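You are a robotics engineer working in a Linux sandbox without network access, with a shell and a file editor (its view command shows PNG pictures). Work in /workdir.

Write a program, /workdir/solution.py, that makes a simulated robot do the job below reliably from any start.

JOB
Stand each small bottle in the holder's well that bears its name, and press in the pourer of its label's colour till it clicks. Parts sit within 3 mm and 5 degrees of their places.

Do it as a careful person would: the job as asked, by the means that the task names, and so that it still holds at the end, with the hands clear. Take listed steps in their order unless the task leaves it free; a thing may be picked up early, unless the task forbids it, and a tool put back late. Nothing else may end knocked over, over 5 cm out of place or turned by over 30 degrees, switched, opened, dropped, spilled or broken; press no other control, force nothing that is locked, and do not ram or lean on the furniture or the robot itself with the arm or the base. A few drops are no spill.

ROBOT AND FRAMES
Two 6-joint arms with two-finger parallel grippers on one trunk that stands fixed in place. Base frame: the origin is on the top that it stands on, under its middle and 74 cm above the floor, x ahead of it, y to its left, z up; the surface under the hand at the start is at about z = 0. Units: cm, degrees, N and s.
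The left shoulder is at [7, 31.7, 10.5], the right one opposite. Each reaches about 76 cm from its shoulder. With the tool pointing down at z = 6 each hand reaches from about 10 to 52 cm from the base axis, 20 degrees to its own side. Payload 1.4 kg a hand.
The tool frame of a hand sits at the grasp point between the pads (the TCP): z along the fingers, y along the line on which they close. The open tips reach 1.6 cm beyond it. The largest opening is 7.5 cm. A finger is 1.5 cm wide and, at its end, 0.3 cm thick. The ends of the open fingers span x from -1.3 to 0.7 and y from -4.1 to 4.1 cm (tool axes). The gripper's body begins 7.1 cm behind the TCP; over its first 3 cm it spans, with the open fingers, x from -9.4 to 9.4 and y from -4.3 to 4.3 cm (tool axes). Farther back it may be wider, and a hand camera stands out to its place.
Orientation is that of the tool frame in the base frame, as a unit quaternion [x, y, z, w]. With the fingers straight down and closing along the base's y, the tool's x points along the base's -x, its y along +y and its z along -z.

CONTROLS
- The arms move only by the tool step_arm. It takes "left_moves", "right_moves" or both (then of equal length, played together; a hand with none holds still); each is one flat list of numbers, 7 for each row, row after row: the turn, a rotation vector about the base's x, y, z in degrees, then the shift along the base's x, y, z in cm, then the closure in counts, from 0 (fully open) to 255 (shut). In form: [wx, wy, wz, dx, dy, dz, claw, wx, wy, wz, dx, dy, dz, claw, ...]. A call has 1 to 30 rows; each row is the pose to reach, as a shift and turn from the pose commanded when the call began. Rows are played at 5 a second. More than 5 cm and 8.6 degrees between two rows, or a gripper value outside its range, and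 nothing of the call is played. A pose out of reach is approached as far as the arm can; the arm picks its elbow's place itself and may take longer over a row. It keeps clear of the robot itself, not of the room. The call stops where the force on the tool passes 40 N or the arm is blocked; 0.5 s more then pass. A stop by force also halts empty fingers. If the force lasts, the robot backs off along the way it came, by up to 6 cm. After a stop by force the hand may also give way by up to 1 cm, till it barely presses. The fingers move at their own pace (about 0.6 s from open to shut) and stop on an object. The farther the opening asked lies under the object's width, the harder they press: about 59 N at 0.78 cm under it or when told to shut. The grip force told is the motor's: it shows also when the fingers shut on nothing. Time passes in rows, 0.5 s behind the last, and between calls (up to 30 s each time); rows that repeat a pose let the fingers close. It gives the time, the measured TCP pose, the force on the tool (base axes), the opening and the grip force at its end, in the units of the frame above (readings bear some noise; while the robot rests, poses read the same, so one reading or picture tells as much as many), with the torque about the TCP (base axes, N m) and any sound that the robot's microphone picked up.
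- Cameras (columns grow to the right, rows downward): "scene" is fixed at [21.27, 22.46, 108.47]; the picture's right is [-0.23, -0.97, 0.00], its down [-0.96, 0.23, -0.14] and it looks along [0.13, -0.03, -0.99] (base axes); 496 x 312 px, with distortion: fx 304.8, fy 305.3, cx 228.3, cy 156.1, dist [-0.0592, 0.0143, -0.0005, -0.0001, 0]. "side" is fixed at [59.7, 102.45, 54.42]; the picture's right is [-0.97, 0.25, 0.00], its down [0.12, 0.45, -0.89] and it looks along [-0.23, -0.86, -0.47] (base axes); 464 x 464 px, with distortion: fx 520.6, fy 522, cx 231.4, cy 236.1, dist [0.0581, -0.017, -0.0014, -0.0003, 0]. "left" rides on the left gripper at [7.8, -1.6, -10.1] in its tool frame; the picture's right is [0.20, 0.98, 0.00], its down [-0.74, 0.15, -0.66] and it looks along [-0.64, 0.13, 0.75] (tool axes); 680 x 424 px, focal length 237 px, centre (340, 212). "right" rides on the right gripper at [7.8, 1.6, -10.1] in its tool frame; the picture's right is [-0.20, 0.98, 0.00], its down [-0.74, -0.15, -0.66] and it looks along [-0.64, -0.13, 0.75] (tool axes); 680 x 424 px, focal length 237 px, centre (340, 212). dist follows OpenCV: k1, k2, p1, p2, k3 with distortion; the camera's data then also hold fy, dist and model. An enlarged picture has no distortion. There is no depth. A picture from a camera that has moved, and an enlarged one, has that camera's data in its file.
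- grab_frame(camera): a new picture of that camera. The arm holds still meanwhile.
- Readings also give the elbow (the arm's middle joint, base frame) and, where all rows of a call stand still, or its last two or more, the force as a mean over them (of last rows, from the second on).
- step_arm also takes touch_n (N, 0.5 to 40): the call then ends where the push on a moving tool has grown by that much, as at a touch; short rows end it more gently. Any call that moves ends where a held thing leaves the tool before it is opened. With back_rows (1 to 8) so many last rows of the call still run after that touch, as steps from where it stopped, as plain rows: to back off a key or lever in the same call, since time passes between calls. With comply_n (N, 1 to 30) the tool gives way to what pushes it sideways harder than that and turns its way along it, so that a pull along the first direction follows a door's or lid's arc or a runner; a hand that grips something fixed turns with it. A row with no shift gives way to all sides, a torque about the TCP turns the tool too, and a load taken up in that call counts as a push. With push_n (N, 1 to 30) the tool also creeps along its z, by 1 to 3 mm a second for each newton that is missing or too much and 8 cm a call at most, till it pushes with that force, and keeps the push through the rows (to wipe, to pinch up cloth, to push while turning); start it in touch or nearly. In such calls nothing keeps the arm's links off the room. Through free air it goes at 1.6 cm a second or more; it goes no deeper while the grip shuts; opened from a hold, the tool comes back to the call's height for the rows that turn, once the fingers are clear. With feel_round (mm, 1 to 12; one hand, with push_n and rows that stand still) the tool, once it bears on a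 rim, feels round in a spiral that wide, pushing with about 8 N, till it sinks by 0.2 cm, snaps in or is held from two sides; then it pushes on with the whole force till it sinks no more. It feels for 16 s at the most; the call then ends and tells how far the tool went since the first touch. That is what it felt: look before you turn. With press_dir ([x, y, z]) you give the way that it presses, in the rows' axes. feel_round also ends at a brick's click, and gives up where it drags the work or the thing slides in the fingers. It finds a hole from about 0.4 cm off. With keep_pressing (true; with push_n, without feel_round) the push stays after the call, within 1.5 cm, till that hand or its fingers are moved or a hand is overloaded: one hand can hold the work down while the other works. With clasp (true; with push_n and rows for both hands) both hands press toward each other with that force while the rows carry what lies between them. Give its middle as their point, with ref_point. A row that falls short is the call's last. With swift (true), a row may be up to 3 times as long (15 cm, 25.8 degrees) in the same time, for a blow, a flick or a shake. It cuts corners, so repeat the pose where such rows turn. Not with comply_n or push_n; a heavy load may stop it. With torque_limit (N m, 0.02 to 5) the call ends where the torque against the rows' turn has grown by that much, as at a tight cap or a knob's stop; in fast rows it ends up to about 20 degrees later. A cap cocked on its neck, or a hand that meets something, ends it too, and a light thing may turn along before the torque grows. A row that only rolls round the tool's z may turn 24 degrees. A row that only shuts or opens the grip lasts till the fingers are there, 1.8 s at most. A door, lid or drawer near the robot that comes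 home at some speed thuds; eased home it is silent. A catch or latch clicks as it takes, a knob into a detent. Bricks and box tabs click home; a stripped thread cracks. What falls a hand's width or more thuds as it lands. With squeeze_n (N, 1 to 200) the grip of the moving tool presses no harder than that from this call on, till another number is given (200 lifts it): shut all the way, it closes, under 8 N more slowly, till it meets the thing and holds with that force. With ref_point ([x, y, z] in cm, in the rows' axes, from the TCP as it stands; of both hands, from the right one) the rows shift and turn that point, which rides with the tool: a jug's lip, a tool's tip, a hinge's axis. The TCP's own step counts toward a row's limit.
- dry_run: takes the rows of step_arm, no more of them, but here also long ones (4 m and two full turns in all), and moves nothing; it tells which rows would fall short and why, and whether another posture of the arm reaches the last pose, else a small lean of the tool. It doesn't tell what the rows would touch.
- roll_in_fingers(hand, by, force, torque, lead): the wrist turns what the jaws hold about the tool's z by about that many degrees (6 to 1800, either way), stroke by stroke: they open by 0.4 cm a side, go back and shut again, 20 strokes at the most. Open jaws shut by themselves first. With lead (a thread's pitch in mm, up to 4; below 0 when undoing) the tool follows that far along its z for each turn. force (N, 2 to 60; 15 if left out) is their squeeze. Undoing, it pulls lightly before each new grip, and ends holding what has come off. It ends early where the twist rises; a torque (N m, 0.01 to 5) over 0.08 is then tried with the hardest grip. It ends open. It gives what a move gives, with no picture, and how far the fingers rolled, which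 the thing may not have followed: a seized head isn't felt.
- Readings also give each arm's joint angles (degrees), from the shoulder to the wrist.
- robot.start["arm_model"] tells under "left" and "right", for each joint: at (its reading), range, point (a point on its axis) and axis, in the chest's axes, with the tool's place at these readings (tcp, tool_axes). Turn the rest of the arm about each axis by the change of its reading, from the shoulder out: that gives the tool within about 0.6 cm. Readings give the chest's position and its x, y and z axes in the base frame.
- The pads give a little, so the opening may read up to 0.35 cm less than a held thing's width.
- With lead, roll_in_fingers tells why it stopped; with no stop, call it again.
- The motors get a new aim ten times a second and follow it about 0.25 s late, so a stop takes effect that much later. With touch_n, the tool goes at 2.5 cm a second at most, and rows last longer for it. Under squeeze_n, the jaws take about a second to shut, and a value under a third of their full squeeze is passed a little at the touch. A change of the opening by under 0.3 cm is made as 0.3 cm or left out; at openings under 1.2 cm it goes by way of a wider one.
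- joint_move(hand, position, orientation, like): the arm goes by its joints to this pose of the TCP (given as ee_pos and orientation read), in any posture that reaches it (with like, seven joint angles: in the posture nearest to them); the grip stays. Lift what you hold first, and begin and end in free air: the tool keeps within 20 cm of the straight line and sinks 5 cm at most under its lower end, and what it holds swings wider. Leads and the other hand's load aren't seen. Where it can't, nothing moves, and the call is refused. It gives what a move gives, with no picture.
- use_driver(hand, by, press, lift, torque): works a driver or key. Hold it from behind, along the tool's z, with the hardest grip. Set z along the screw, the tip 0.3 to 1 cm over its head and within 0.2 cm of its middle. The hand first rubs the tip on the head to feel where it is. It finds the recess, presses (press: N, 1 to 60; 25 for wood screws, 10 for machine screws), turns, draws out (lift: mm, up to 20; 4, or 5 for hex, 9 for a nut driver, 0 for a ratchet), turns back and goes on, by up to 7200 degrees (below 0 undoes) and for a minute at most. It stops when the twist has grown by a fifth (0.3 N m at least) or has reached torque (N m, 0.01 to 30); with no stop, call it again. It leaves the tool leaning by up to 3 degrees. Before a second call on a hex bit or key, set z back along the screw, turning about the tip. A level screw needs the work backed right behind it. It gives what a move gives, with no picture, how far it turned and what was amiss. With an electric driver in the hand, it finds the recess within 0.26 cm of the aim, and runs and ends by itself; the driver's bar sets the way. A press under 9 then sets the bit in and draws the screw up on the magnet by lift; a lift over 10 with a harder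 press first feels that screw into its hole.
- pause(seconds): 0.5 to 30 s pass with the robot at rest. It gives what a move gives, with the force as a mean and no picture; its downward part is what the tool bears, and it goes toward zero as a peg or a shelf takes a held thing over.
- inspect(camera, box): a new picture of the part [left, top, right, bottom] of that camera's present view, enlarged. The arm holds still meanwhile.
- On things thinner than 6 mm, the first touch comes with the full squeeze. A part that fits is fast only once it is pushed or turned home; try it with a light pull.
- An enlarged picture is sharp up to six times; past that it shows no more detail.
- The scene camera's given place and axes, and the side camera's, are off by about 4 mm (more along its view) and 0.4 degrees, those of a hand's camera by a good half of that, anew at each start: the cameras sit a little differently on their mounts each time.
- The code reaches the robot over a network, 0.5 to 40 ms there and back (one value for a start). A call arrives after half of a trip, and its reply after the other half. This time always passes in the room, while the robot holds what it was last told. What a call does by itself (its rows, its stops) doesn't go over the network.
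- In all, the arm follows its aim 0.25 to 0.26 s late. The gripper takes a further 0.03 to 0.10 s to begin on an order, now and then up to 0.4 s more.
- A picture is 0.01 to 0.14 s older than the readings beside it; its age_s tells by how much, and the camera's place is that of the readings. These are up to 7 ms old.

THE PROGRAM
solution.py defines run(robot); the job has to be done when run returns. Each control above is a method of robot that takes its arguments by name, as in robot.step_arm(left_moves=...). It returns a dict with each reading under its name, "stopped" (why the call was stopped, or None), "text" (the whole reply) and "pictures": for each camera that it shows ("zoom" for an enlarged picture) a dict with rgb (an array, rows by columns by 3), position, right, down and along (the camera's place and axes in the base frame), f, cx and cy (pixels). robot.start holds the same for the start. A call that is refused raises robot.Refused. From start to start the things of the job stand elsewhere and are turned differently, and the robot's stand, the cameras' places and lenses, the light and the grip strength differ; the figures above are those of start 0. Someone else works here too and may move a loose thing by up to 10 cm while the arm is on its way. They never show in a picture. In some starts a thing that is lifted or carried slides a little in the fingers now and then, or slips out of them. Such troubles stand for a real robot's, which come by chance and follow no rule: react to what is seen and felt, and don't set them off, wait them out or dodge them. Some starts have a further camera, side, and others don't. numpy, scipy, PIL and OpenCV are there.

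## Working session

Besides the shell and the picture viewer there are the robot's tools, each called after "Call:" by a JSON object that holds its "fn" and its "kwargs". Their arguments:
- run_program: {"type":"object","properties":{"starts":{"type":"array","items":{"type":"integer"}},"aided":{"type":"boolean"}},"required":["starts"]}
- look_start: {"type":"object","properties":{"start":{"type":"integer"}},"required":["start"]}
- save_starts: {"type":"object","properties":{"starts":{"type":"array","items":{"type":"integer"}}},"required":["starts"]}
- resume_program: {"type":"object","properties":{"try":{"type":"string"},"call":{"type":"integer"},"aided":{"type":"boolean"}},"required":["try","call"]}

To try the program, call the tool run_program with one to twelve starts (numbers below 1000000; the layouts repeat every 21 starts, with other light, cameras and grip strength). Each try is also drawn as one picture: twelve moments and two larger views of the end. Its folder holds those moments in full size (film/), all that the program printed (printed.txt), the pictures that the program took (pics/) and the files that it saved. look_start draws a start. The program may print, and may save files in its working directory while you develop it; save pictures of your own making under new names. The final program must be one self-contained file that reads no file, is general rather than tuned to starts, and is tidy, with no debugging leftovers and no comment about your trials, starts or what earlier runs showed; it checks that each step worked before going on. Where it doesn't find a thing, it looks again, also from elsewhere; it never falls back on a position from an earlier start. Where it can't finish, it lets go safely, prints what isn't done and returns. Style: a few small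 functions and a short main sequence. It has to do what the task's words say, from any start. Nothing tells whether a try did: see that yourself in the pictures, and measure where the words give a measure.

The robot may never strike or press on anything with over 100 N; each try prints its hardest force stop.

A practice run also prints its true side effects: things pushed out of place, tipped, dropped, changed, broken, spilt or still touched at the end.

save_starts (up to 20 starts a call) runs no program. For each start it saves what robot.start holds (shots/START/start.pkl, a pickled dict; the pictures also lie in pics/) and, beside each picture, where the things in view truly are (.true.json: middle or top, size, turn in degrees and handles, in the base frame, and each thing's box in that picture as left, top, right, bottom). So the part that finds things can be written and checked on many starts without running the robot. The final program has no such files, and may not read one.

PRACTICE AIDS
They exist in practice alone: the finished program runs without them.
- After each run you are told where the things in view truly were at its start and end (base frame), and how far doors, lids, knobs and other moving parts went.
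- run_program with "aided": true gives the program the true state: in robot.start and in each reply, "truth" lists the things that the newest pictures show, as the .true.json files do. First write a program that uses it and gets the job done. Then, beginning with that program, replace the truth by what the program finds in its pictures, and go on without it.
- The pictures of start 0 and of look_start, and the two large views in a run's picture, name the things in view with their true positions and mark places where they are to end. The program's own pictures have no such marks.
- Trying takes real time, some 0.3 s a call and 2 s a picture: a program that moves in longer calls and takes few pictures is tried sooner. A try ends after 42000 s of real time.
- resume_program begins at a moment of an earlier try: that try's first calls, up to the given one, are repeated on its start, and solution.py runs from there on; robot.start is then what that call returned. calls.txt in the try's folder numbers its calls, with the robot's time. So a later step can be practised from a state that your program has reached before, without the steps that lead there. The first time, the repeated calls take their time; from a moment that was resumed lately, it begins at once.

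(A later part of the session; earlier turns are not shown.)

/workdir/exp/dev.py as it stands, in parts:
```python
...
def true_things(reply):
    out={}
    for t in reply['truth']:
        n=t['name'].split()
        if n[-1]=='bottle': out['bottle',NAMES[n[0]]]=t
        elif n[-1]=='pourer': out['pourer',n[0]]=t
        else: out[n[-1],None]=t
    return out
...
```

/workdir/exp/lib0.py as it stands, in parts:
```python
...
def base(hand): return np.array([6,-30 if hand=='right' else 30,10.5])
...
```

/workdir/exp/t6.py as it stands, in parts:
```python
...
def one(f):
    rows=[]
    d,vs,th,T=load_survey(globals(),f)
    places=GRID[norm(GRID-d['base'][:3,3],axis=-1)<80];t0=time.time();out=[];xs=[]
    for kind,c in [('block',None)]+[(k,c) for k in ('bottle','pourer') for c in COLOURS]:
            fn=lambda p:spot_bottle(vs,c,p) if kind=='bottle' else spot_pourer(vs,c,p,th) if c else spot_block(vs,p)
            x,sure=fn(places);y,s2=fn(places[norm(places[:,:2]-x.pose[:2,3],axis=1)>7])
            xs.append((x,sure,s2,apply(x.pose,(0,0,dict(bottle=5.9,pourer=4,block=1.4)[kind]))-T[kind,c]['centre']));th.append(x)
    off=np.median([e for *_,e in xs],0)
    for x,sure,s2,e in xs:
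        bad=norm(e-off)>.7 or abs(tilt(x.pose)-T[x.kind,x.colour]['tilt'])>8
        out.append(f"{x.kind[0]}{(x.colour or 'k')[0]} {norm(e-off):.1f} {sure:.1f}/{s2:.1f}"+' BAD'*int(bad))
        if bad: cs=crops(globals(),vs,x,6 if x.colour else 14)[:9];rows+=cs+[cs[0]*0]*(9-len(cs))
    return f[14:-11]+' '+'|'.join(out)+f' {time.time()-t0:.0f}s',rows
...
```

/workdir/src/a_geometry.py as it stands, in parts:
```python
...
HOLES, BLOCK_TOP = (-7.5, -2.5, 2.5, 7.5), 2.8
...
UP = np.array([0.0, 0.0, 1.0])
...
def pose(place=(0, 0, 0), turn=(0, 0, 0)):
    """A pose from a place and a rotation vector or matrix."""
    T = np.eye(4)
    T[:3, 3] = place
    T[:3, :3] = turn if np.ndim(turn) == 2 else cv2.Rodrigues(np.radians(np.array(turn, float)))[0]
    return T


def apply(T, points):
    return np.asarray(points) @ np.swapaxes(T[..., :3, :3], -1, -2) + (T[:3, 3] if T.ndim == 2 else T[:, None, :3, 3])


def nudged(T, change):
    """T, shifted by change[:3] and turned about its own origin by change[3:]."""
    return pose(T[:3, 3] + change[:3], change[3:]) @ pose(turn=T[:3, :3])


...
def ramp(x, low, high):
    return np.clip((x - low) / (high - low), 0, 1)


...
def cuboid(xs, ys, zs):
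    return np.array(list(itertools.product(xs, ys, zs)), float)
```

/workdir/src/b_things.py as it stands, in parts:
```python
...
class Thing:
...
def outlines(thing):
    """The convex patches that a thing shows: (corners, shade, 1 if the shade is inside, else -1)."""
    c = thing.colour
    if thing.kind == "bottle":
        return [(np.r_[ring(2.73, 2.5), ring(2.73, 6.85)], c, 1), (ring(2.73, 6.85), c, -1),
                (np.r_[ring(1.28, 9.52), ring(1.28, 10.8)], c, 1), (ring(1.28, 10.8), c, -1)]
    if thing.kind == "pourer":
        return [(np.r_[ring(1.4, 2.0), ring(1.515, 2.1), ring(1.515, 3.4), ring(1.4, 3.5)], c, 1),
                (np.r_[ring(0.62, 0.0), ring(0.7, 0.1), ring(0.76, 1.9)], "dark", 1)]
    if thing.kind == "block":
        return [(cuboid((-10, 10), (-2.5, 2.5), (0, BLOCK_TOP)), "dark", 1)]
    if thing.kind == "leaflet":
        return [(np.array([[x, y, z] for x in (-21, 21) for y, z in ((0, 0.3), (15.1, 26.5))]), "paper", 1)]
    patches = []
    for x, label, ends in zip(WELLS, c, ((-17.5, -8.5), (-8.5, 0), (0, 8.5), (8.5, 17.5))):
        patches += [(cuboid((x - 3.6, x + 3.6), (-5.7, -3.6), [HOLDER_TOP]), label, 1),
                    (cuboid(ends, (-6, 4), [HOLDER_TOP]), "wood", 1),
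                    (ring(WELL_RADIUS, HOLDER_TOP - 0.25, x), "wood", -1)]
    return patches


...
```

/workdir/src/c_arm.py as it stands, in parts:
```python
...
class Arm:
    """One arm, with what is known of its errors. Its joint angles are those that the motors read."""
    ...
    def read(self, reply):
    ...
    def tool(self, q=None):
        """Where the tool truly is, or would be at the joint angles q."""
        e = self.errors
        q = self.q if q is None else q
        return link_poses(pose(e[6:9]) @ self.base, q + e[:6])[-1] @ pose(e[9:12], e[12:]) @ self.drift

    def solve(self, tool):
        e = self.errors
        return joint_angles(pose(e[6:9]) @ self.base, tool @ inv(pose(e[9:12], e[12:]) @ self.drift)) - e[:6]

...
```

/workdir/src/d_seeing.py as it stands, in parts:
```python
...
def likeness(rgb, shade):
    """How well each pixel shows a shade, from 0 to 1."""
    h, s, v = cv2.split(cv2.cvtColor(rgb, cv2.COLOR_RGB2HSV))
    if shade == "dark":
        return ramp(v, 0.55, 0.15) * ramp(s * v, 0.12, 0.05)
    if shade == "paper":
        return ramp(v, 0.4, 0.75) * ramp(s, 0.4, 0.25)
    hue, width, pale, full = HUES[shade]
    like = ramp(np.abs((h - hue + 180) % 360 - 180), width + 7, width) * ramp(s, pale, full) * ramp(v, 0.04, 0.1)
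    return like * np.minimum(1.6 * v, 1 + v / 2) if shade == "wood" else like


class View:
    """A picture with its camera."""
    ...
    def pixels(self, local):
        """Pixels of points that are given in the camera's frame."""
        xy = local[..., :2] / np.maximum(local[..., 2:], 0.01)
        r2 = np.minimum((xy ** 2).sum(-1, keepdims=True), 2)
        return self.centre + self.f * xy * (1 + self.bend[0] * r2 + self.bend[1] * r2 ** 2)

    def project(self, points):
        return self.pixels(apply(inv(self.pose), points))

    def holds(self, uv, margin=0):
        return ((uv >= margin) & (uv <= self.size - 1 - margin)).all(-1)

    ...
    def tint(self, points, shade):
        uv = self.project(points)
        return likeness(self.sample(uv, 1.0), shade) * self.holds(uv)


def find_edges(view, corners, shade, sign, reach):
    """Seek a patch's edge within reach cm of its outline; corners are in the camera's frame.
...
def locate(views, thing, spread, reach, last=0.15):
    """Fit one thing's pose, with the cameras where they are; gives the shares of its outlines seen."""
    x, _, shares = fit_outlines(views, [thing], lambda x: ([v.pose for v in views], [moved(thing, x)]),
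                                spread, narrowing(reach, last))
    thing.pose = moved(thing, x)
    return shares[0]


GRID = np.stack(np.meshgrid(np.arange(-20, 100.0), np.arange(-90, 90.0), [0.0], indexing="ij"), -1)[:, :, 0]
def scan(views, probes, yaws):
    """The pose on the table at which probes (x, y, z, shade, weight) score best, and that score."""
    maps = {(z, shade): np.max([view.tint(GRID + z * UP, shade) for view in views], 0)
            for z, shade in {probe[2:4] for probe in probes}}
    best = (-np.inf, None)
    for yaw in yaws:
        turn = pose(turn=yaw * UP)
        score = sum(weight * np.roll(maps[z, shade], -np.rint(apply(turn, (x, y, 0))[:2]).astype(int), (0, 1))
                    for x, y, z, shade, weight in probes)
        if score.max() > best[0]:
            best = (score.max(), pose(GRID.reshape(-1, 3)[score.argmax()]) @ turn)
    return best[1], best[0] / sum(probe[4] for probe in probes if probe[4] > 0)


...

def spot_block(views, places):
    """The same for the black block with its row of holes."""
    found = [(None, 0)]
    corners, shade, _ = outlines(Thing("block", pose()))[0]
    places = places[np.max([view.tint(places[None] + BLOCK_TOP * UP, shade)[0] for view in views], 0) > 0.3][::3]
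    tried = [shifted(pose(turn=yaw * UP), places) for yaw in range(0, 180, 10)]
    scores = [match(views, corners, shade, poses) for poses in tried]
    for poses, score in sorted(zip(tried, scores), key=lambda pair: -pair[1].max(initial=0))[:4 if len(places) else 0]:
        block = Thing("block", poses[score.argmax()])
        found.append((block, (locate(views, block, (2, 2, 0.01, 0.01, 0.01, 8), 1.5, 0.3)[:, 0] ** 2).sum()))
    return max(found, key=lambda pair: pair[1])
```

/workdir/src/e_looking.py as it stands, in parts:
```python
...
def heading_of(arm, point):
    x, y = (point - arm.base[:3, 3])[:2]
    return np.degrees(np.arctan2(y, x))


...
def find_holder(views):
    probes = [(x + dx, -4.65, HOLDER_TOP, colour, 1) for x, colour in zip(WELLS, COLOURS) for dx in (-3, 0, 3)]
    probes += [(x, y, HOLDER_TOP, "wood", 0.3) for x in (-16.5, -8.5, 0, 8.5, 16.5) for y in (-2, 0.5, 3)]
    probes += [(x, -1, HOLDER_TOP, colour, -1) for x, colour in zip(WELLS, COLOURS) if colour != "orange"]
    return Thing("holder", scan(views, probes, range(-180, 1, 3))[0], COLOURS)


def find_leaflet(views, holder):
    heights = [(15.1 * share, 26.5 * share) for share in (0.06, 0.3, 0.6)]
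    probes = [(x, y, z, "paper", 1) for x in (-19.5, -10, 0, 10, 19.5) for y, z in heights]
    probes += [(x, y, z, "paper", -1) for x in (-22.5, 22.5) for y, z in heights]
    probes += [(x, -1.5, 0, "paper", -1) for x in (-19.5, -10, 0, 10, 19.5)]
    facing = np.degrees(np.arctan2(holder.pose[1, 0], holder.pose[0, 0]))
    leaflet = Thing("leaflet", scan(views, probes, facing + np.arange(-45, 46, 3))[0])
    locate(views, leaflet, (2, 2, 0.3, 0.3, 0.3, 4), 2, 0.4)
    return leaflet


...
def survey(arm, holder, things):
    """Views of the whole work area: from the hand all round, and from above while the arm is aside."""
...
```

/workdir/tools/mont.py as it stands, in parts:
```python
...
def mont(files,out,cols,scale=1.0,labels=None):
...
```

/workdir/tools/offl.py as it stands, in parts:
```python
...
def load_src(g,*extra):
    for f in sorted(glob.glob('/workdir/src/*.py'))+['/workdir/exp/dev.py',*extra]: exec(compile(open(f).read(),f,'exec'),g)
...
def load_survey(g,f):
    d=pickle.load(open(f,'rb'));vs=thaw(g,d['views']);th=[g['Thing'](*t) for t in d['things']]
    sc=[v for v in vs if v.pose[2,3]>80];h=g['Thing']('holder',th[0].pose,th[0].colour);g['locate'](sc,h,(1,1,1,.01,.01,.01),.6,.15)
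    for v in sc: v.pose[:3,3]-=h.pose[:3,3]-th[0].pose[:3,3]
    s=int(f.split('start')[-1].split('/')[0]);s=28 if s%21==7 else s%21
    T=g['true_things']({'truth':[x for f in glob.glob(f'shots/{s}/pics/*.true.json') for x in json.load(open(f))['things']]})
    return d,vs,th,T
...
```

```bash
cd /workdir; python3 - <<'E'
s=open('src/d_seeing.py').read()
s=s.replace('''    if shade == "paper":
''','''    if shade == "slate":
        red, _, blue = cv2.split(rgb)
        return ramp((red - blue) / (red + blue + 0.15), 0.14, 0.02) * ramp(v, 0.65, 0.42) * ramp(s * v, 0.2, 0.12)
    if shade == "paper":
''')
a=s.index('def spot_block(')
s=s[:a]+'''def spot_block(views):
    """The same for the black block with its row of holes."""
    probes = [(x, y, BLOCK_TOP, "slate", 1) for x in (-9, -5, 0, 5, 9) for y in (-2, 0, 2)]
    probes += [(x, y, BLOCK_TOP, "slate", -1) for x in (-9, -5, 0, 5, 9) for y in (-4, 4)]
    probes += [(x, y, BLOCK_TOP, "slate", -1) for x in (-11.5, 11.5) for y in (-1, 1)]
    block = Thing("block", scan(views, probes, range(0, 180, 4)))
    return block, (locate(views, block, (2, 2, 0.01, 0.01, 0.01, 8), 1.5, 0.3)[:, 0] ** 2).sum()


'''
s=s.replace('''    """The pose on the table at which probes (x, y, z, shades, weight) score best, and that score."""
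    maps = {(z, shade): np.max([view.tint(GRID + z * UP, shade) for view in views], 0)
            for z, shade in {probe[2:4] for probe in probes}}
''','''    """The pose on the table at which probes (x, y, z, shade, weight) score best."""
    seen = 0.5 + sum(view.holds(view.project(GRID)) for view in views)
    maps = {(z, shade): sum(view.tint(GRID + z * UP, shade) for view in views) / seen
            for z, shade in {probe[2:4] for probe in probes}}
''').replace("    return best[1], best[0] / sum(probe[4] for probe in probes if probe[4] > 0)\n","    return best[1]\n")
s=s.replace('''    def project(self, points):
        return self.pixels(apply(inv(self.pose), points))
''','''    def project(self, points):
        return self.pixels(apply(inv(self.pose), points))
''')
open('src/d_seeing.py','w').write(s)
s=open('src/b_things.py').read()
s=s.replace('''        return [(cuboid((-10, 10), (-2.5, 2.5), (0, BLOCK_TOP)), "dark", 1)]
''','''        return [(cuboid((-10, 10), (-2.5, 2.5), (0, BLOCK_TOP)), "slate", 1)]
''')
open('src/b_things.py','w').write(s)
s=open('src/e_looking.py').read()
s=s.replace("range(-180, 1, 3))[0]","range(-180, 1, 3))").replace("np.arange(-45, 46, 3))[0]","np.arange(-45, 46, 3))")
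open('src/e_looking.py','w').write(s)
E
sed -i 's/spot_block(vs,p)/spot_block(vs)/' exp/t6.py; python3 - < exp/t6.py | cut -c1-200 | grep -o '^[0-9]* \|bk[^|]*|\|[a-z][a-z] [^|]*BAD' | tr '\n' ' '
```

```text
0  bk 0.0 6.6/6.6| 1  bk 25.3 0.1/0.1 BAD| 16  bk 19.9 0.1/0.1 BAD| pg 3.6 0.8/0.7 BAD 6  bk 24.6 0.8/0.8 BAD| 23  bk 24.8 0.6/0.6 BAD| 24  bk 0.0 5.9/5.9| 28  bk 53.5 0.1/0.1 BAD| 30  bk 0.1 7.4/7.4| bg 2.5 0.3/0.3 BAD 31  bk 70.6 0.4/0.4 BAD| 33  bk 0.0 4.4/4.4| po 21.3 0.1/0.1 BAD 34  bk 0.1 6.6/6.6| 35  bk 22.4 0.0/0.0 BAD| 38  bk 20.6 0.2/0.2 BAD| 39  bk 23.8 0.1/0.1 BAD| 40  bk 22.1 0.0/0.0 BAD| 
```

```bash
cd /workdir; python3 - <<'E'
s=open('src/d_seeing.py').read()
s=s.replace("    seen = 0.5 + sum(view.holds(view.project(GRID)) for view in views)\n","").replace(" for view in views) / seen"," for view in views)")
open('src/d_seeing.py','w').write(s)
E
cat > exp/t8.py <<'E'
from tools.offl import *
load_src(globals())
for f in sorted(glob.glob('runs/*/survey.pkl')):
    d,vs,th,T=load_survey(globals(),f);x,s=spot_block(vs)
    print(f[14:-11],round(norm(x.pose[:2,3]-T['block',None]['centre'][:2]),1),round(s,1),end=' | ')
E
python3 - < exp/t8.py
```

```text
0 0.5 6.6 | 1 25.5 0.1 | 16 19.7 0.1 | 6 24.9 0.8 | 23 24.7 0.6 | 24 1.2 5.9 | 28 53.6 0.1 | 30 0.6 7.4 | 31 70.1 0.4 | 33 0.9 4.4 | 34 1.2 6.6 | 35 21.7 0.0 | 38 19.9 0.2 | 39 23.8 0.1 | 40 22.6 0.0 | 
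```

```bash
cd /workdir; python3 - <<'E'
from tools.offl import *
load_src(globals())
ims=[]
for f in ['runs/008_start1/survey.pkl','runs/009_start28/survey.pkl','runs/009_start35/survey.pkl']:
    d,vs,th,T=load_survey(globals(),f);x,s=spot_block(vs)
    m=sum(v.tint(GRID+2.8*UP,'slate') for v in vs);im=cv2.cvtColor((m*35).clip(0,255).astype(np.uint8),8);im=cv2.resize(im,None,fx=2.5,fy=2.5)
    cv2.circle(im,(int((x.pose[1,3]+90)*2.5),int((x.pose[0,3]+20)*2.5)),4,(0,0,255));ims.append(im)
mont(ims,'v/a.png',3)
E
```

```text
(no output)
```

View /workdir/v/a.png

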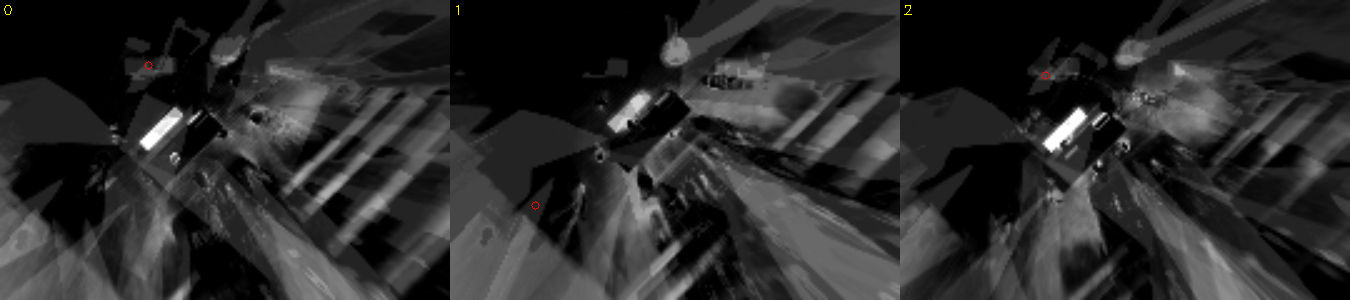

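```bash
cd /workdir; python3 - <<'E'
s=open('src/d_seeing.py').read()
a=s.index('    """The pose on the table at which probes');b=s.index('    best = (-np.inf, None)')
print(s[a:b])
s=s[:a]+'''    """The pose on the table at which probes (x, y, z, shade, weight) score best."""
    maps = {(z, shade): sum(view.tint(GRID + z * UP, shade) for view in views)
            for z, shade in {probe[2:4] for probe in probes}}
'''+s[b:]
open('src/d_seeing.py','w').write(s)
E
python3 - < exp/t8.py
```

```text
    """The pose on the table at which probes (x, y, z, shade, weight) score best, and that score."""
    maps = {(z, shade): np.max([view.tint(GRID + z * UP, shade) for view in views], 0)
            for z, shade in {probe[2:4] for probe in probes}}

0 0.5 6.6 | 1 0.3 6.7 | 16 0.2 5.0 | 6 0.3 5.9 | 23 0.9 7.8 | 24 1.2 5.9 | 28 0.3 5.1 | 30 0.6 7.3 | 31 0.6 4.2 | 33 0.9 4.4 | 34 1.2 6.6 | 35 1.1 5.5 | 38 0.7 6.5 | 39 0.7 7.5 | 40 0.7 7.7 | 
```

```bash
cd /workdir; python3 - <<'E'
from tools.offl import *
load_src(globals())
ims=[]
for s,h in ((0,'right'),(1,'right'),(2,'left'),(3,'left')):
    st=pickle.load(open(f'shots/{s}/start.pkl','rb'));v=View(st['pictures'][h])
    T=pose(st[h+'_ee_pos'],Rotation.from_quat(st[h+'_orientation']).as_matrix());o=st[h+'_opening']/2
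    im=cv2.resize((v.rgb[140:400,150:560,::-1]**.55*255).astype(np.uint8),None,fx=1.9,fy=1.9,interpolation=cv2.INTER_CUBIC)
    for sg in (-1,1):
        for x,y,z in ((.7,0,1.6),(.7,.3,1.6),(-.7,0,1.6),(.7,0,-3),(.7,0,-6.5),(.7,2.3,-6.5),(.7,1.3,-2.5),(-4.6,0,-3),(-7,0,-5)):
            u=(v.project(apply(T,(x,sg*(o+y),z)))+.5-[150,140])*1.9-.5;cv2.circle(im,tuple(np.rint(u).astype(int)),2,(0,255,255),-1)
    ims.append(im)
mont(ims,'v/a.png',2)
E
```

```text
(no output)
```

View /workdir/v/a.png

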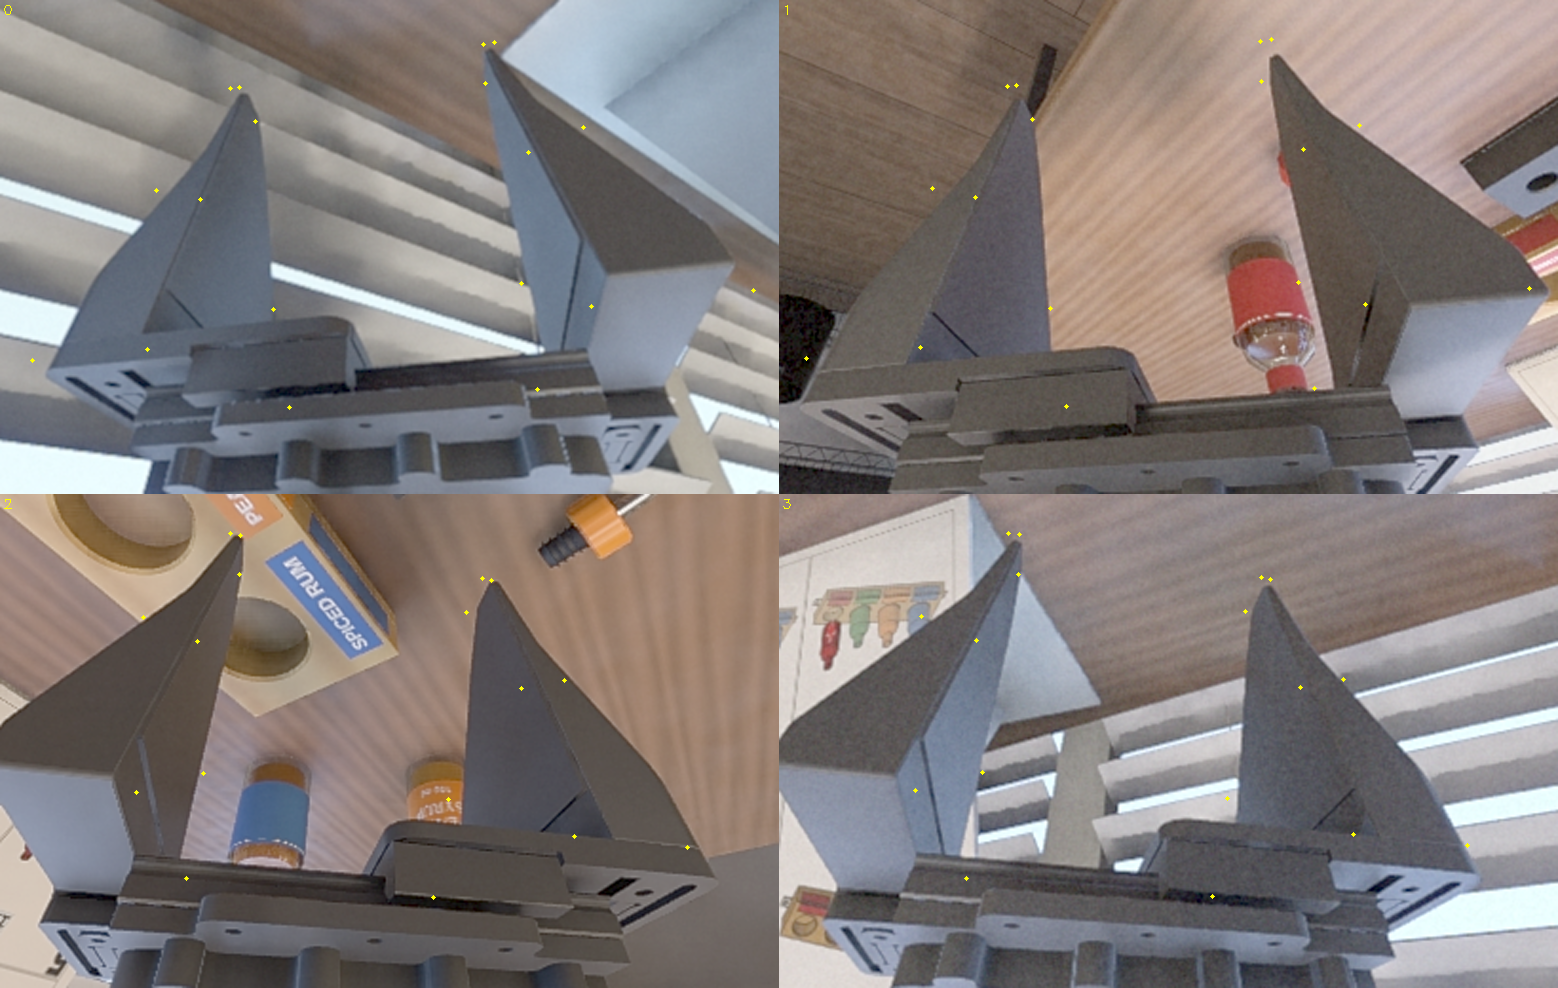

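```bash
cd /workdir; cat > exp/t9.py <<'E'
from tools.offl import *
load_src(globals())
sets=[]
for f in sorted(glob.glob('shots/*/start.pkl')):
    st=pickle.load(open(f,'rb'))
    for h in ('left','right'):
        v=View(st['pictures'][h]);T=pose(st[h+'_ee_pos'],Rotation.from_quat(st[h+'_orientation']).as_matrix())
        v.rgb=v.rgb;sets.append([h,v,inv(T)@v.pose,np.zeros(6)])
print(len(sets),np.std([s[2][:3,3] for s in sets if s[0]=='left'],0))
def corners(p,sg):
    return np.array([(p[0],3.76,p[1]),(p[0],3.76+p[2],p[1]-.05),(.7,3.76+p[3],-1.0),(p[4],3.76,1.2),(p[5],3.76,-3.5)])*[1,sg,1]
p=np.array([.6,1.55,.2,.55,-.9,-5.0]);ps=np.array([.2,.05,.2,.3,.4,.6]);p0=p.copy();sp=np.array([.25]*3+[.25]*3)
for reach in (.7,.5,.35,.25,.15,.12,.12):
    A=np.diag(ps**-2.);b=(p-p0)/ps**2;keep=[]
    for s in sets:
        h,v,L,x=s
        f=lambda y,sg:apply(inv(nudged(L,x+y[:6])),corners(p+y[6:],sg))
        E=[(sg,find_edges(v,f(np.zeros(12),sg),'slate',1,reach)) for sg in(-1,1)]
        R=np.array([np.concatenate([e[0](f(d,sg)) for sg,e in E]) for d in np.r_[np.zeros((1,12)),1e-3*np.eye(12)]])
        r,J=R[0],(R[1:]-R[0]).T/1e-3;w=.25*np.concatenate([e[1] for _,e in E])/(1+(r/3)**2)**2
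        H=J.T@(J*w[:,None]);g=J.T@(w*r);H[:6,:6]+=np.diag(sp**-2);g[:6]+=x/sp**2
        Hi=inv(H[:6,:6]);A+=H[6:,6:]-H[6:,:6]@Hi@H[:6,6:];b+=g[6:]-H[6:,:6]@Hi@g[:6];keep.append((Hi,H,g,w.sum()*4,np.sqrt((w*r*r).sum()/w.sum())))
    dp=-np.linalg.solve(A,b);p=p+dp
    for s,(Hi,H,g,*_) in zip(sets,keep): s[3]=s[3]-Hi@(g[:6]+H[:6,6:]@dp)
    print(reach,p,np.median([k[3:] for k in keep],0))
for h in('left','right'):
    X=np.array([s[3] for s in sets if s[0]==h]);print(h,X.mean(0),X.std(0))
print(np.sqrt(np.diag(keep[0][0])))
ims=[]
for h,v,L,x in sets[:12]:
    im=cv2.resize((v.rgb[140:320,220:470,::-1]**.55*255).astype(np.uint8),None,fx=1.5,fy=1.5,interpolation=cv2.INTER_CUBIC)
    for sg in(-1,1):
        u=(v.pixels(apply(inv(nudged(L,x)),corners(p,sg)))+.5-[220,140])*1.5-.5
        for a in u: cv2.circle(im,tuple(np.rint(a).astype(int)),1,(0,255,255),-1)
    ims.append(im)
mont(ims,'v/a.png',4)
E
python3 - < exp/t9.py
```

```text
72 [0.02 0.03 0.02]
0.7 [ 0.53  1.53  0.27  0.6  -0.81 -4.27] [51.05  1.27]
0.5 [ 0.57  1.49  0.26  0.63 -0.78 -4.17] [59.85  0.78]
0.35 [ 0.6   1.48  0.25  0.64 -0.77 -4.13] [58.55  0.7 ]
0.25 [ 0.62  1.48  0.25  0.65 -0.75 -4.11] [56.02  0.75]
0.15 [ 0.63  1.47  0.24  0.65 -0.75 -4.1 ] [54.66  0.75]
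0.12 [ 0.64  1.48  0.24  0.65 -0.75 -4.1 ] [55.08  0.71]
0.12 [ 0.64  1.48  0.24  0.65 -0.75 -4.1 ] [54.85  0.7 ]
left [ 0.07 -0.    0.06  0.05  0.03 -0.03] [0.21 0.16 0.21 0.08 0.05 0.06]
right [ 0.07 -0.03 -0.11 -0.05 -0.03  0.05] [0.18 0.11 0.21 0.08 0.04 0.08]
[0.05 0.06 0.07 0.22 0.24 0.22]
```

View /workdir/v/a.png

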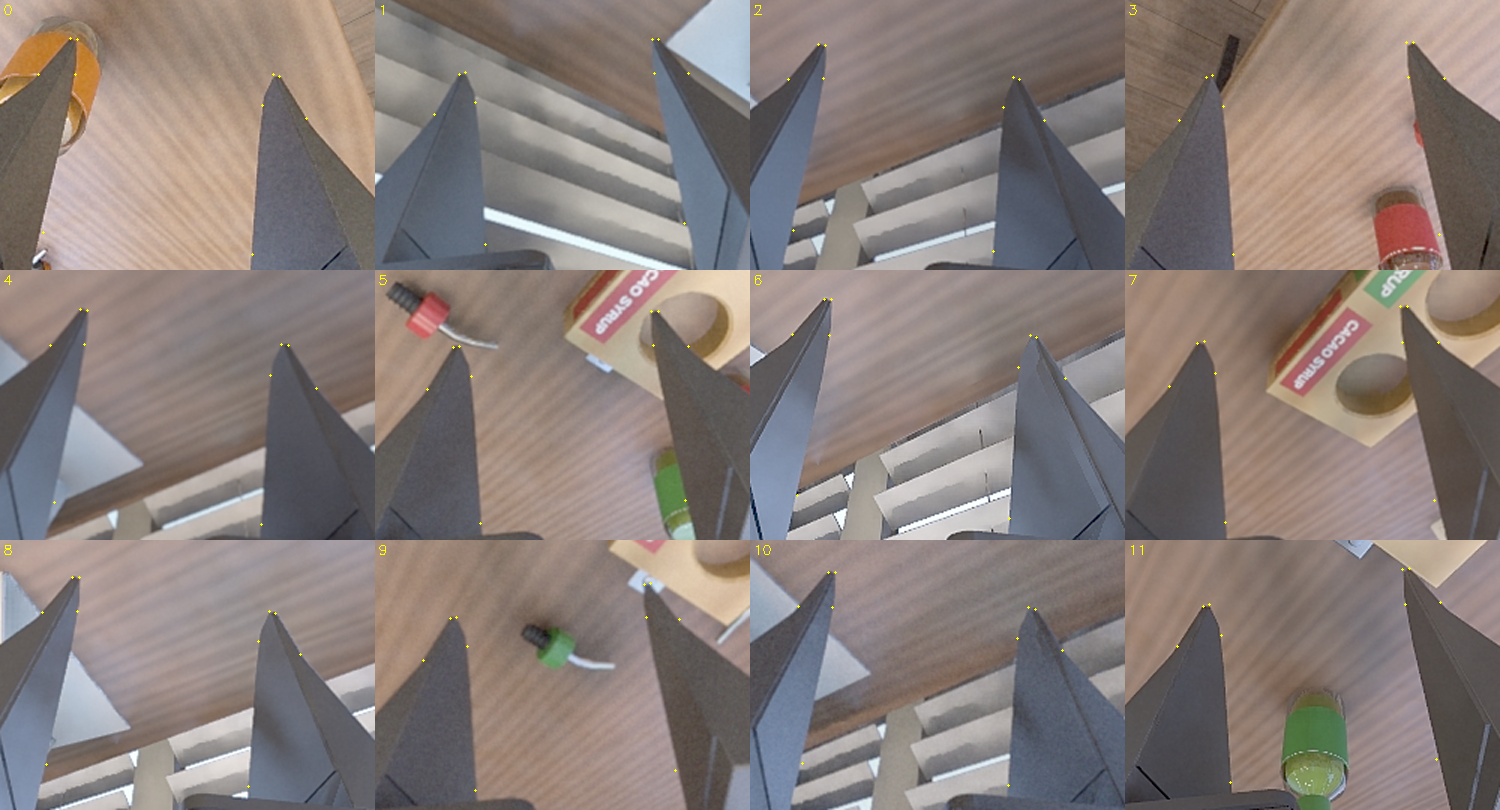

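```bash
cd /workdir; python3 - <<'E'
from tools.offl import *
load_src(globals())
class R: pass
for s in range(40):
    try: st=pickle.load(open(f'shots/{s}/start.pkl','rb'))
    except: continue
    T=true_things({'truth':[x for f in glob.glob(f'shots/{s}/pics/*.true.json') for x in json.load(open(f))['things']]})
    r=R();r.start=st;A=[Arm(r,h) for h in('left','right')];K=np.array(T['block',None]['centre'])
    a,i=sorted(A,key=lambda a:norm(a.base[:3,3]-K))
    L=T['leaflet',None];lf=Thing('leaflet',pose([*L['centre'][:2],0],L['yaw']*UP)@pose((0,-9.6,0)))
    def info(a):
        p=a.tool()[:3,3];near=min(norm(np.array(t['centre'][:2])-p[:2]) for k,t in T.items() if k[0] in('bottle','pourer'))
        return f"h{a.side*heading_of(a,p):.0f} r{norm(p[:2]-a.base[:2,3]):.0f} z{p[2]:.0f} near{near:.0f} leaf{apply(inv(lf.pose),p)[:2].round()}"
    if s<23 or s%3==0: print(s,'work',info(a),'| idle',info(i))
E
```

```text
0 work h-68 r26 z12 near10 leaf[ -3. -53.] | idle h14 r34 z13 near31 leaf[31. 19.]
1 work h-61 r26 z12 near17 leaf[  3. -60.] | idle h1 r34 z11 near21 leaf[-38.  14.]
2 work h1 r34 z11 near12 leaf[ -2. -28.] | idle h1 r34 z12 near27 leaf[37. 16.]
3 work h1 r34 z12 near7 leaf[ 21. -28.] | idle h1 r25 z14 near16 leaf[-31.   1.]
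5 work h1 r34 z12 near8 leaf[  2. -27.] | idle h1 r34 z11 near22 leaf[-40.  14.]
6 work h1 r34 z13 near18 leaf[ 20. -27.] | idle h1 r25 z13 near34 leaf[-31.   3.]
8 work h1 r34 z12 near13 leaf[  9. -23.] | idle h14 r34 z12 near16 leaf[-34.   5.]
9 work h1 r34 z12 near13 leaf[  2. -18.] | idle h14 r34 z12 near24 leaf[-35.  17.]
10 work h1 r34 z12 near9 leaf[ 14. -29.] | idle h1 r25 z12 near19 leaf[-35.   4.]
11 work h1 r34 z12 near12 leaf[  1. -29.] | idle h1 r34 z11 near27 leaf[-36.  17.]
12 work h1 r34 z12 near7 leaf[ 19. -26.] | idle h1 r25 z12 near15 leaf[-34.   1.]
13 work h1 r34 z12 near11 leaf[ 14. -24.] | idle h1 r25 z13 near21 leaf[-35.  10.]
14 work h1 r34 z12 near6 leaf[ 20. -24.] | idle h14 r25 z13 near23 leaf[-28.   2.]
15 work h1 r34 z12 near8 leaf[ 10. -26.] | idle h1 r34 z11 near25 leaf[-31.  17.]
16 work h1 r34 z12 near8 leaf[ 17. -30.] | idle h-18 r24 z12 near29 leaf[-36.  13.]
17 work h-69 r35 z12 near25 leaf[ 16. -63.] | idle h14 r34 z11 near29 leaf[-35.   7.]
18 work h1 r34 z11 near10 leaf[ -9. -27.] | idle h1 r34 z12 near29 leaf[34. 14.]
19 work h1 r34 z12 near20 leaf[ 14. -31.] | idle h-18 r24 z13 near26 leaf[-35.  16.]
21 work h-68 r26 z13 near10 leaf[ -3. -53.] | idle h14 r34 z13 near31 leaf[31. 19.]
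22 work h-61 r26 z12 near17 leaf[  3. -60.] | idle h1 r34 z11 near21 leaf[-38.  14.]
24 work h1 r34 z12 near7 leaf[ 21. -28.] | idle h1 r25 z14 near16 leaf[-31.   1.]
27 work h1 r34 z13 near18 leaf[ 20. -27.] | idle h1 r25 z13 near34 leaf[-31.   3.]
30 work h1 r34 z12 near13 leaf[  2. -18.] | idle h14 r34 z12 near24 leaf[-35.  17.]
33 work h1 r34 z12 near7 leaf[ 19. -26.] | idle h1 r25 z12 near15 leaf[-34.   1.]
36 work h1 r34 z12 near8 leaf[ 10. -26.] | idle h1 r34 z11 near25 leaf[-31.  17.]
39 work h1 r34 z12 near10 leaf[ -9. -27.] | idle h1 r34 z12 near29 leaf[34. 14.]
```

```bash
cd /workdir; grep -E "aim-q" runs/007_start15/printed.txt | cut -c1-170 | head -24; cat runs/007_start15/pics/0*_right.json | head -c 600
```

```text
at grasp       t=38.7 tool [31.95  5.42 11.24] aim-q [-0.51  1.18 -0.8  -0.47  0.47  0.46] F [-1.1 -2.1 -1.5] open 7.51 
shut           t=40.6 tool [32.08  5.36 11.24] aim-q [-0.34  1.13 -0.73 -0.48  0.5   0.45] F [-1.76 -2.43 -0.05] open 2.35 
lifted         t=42.5 tool [31.93  5.05 15.32] aim-q [-0.27  0.41 -1.51  0.12  0.49  0.36] F [-3.  -3.2 -4.4] open 2.35 
above          t=45.1 tool [30.84 -8.5  15.37] aim-q [-0.37 -1.01 -0.35 -1.29  0.23  0.33] F [ 2.2  2.  -0.6] open 2.35 
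settled        t=50.5 tool [31.38 -7.91 16.35] aim-q [-0.19 -1.41 -1.45 -0.96  0.24  0.59] F [ 0.3  0.5 -3.6] open 2.35 
settled        t=55.9 tool [31.18 -8.14 15.29] aim-q [ 0.19 -1.94  0.36 -1.3   0.23 -0.56] F [ 1.5  2.4 -1.3] open 2.35 
settled        t=57.1 tool [31.25 -8.18 15.33] aim-q [ 0.32 -1.71 -0.03 -1.03  0.23 -0.56] F [ 1.9  1.4 -1.1] open 2.35 
down 0.5       t=58.2 tool [31.27 -8.14 15.12] aim-q [ 0.42  0.36  0.57 -1.6   0.14 -0.56] F [ 0.7  0.3 -1.5] open 2.35 
down 1         t=59.3 tool [31.31 -8.12 14.47] aim-q [ 0.43 -1.77  0.84 -1.78 -0.59 -0.56] F [ 1.5  1.8 -1.1] open 2.35 
down 1.5       t=60.2 tool [31.3  -8.11 13.85] aim-q [ 0.42 -1.92  0.93 -1.8  -0.6  -0.56] F [ 2.1  1.7 -1.4] open 2.35 
down 2         t=61.1 tool [31.28 -8.11 13.26] aim-q [ 0.4  -2.08  0.83 -1.66 -0.61 -0.46] F [ 2.8  1.9 -1.2] open 2.35 
down 2.5       t=62.0 tool [31.26 -8.15 12.82] aim-q [ 0.42 -1.9   0.48 -1.35 -0.6  -0.46] F [ 2.4  1.3 -1.7] open 2.35 
down 3         t=63.1 tool [31.27 -8.13 12.23] aim-q [ 0.35  0.39  0.1  -0.98 -0.48 -0.46] F [ 0.   0.2 -1.3] open 2.35 
down 3.3       t=64.0 tool [31.23 -8.08 12.19] aim-q [ 0.38  0.36  0.35 -1.22  0.53 -0.47] F [ 0.3 -0.8  1.9] open 2.35 
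open           t=66.0 tool [31.48 -7.77 12.24] aim-q [ 0.26  0.39  0.29 -0.2   0.57 -0.45] F [0.42 0.02 1.27] open 7.51 
at grasp       t=76.2 tool [ 17.4  -13.82   6.78] aim-q [-0.23  0.52  0.82  0.38 -0.56 -0.65] F [-0.7 -1.2  0. ] open 7.51 
shut           t=77.9 tool [ 17.39 -13.81   6.78] aim-q [-0.2   0.56  0.8   0.41 -0.64 -0.65] F [-0.57  0.76  2.65] open 5.32 
lifted         t=80.0 tool [ 17.41 -13.97  11.55] aim-q [ 0.05  0.11 -1.67  0.35 -0.57 -0.64] F [-1.3 -0.9 -4. ] open 5.32 
above          t=83.3 tool [ 37.15 -14.14  11.6 ] aim-q [-0.33  0.46 -1.79  0.31 -0.6  -0.83] F [-2.5 -1.  -4.5] open 5.32 
settled        t=87.7 tool [ 37.25 -14.14  11.47] aim-q [-0.14 -1.99 -1.47 -1.13  0.45  0.68] F [ 0.2  0.5 -4.2] open 5.32 
settled        t=90.2 tool [ 37.16 -14.19  10.67] aim-q [ 0.29  0.61 -1.83 -0.98 -0.8  -0.94] F [-2.2 -1.2 -4. ] open 5.32 
settled        t=90.2 tool [ 37.19 -14.23  10.76] aim-q [ 0.29  0.61 -1.83 -0.98 -0.8  -0.94] F [-2.2 -1.2 -4. ] open 5.32 
down 0.5       t=91.7 tool [ 37.32 -14.07  10.12] aim-q [ 0.17  0.15  0.41 -1.14 -0.6  -0.84] F [ 0.3 -1.6 -1.4] open 5.32 
down 1         t=92.8 tool [ 37.23 -14.15   9.72] aim-q [-0.07 -2.07  0.5  -1.14  0.4  -0.54] F [ 2.5  0.6 -1.4] open 5.32 
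{"position": [32.15, -27.88, 22.43], "right": [0.2094, 0.9779, 0.0049], "down": [0.7502, -0.1639, 0.6406], "along": [0.6271, -0.1305, -0.7679], "f": 237.0, "cx": 340.0, "cy": 212.0, "age_s": 0.124}{"position": [18.17, -23.29, 28.62], "right": [-0.1533, 0.9848, 0.0823], "down": [0.501, 0.0056, 0.8654], "along": [0.8518, 0.1738, -0.4943], "f": 237.0, "cx": 340.0, "cy": 212.0, "age_s": 0.112}{"position": [22.36, -4.53, 30.96], "right": [0.714, 0.5508, 0.4322], "down": [0.2372, -0.771, 0.5909], "along": [0.6587, -0.3195, -0.6812], "f": 237.0, "cx": 340.0, "cy": 212.0, "age_s": 0.127}{"position": [
```

```bash
cd /workdir; sed -n '1p;3p' runs/003_start0/printed.txt | cut -c1-1200; cat runs/007_start15/calls.txt | head -3; grep -v "aim-q" runs/007_start15/printed.txt | grep -i "reach\|sound" | head -3 | cut -c1-400
```

```text
['Refused', 'start']
0.5394055843353271 {'position': array([ 59.7 , 102.45,  54.42]), 'right': array([-0.967 ,  0.2548,  0.    ]), 'down': array([ 0.1185,  0.4497, -0.8853]), 'along': array([-0.2256, -0.8561, -0.465 ]), 'f': 1062.1, 'cx': 466.7, 'cy': 294.5, 'age_s': 0.084, 'rgb': (464, 464, 3)} ['stopped', 'text', '2.04 times; it has an f, cx and cy of its own', 'truth', 'pictures'] 2.04 times; it has an f, cx and cy of its own
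1 2.4 s step_arm
2 4.9 s step_arm
3 7.0 s step_arm
```

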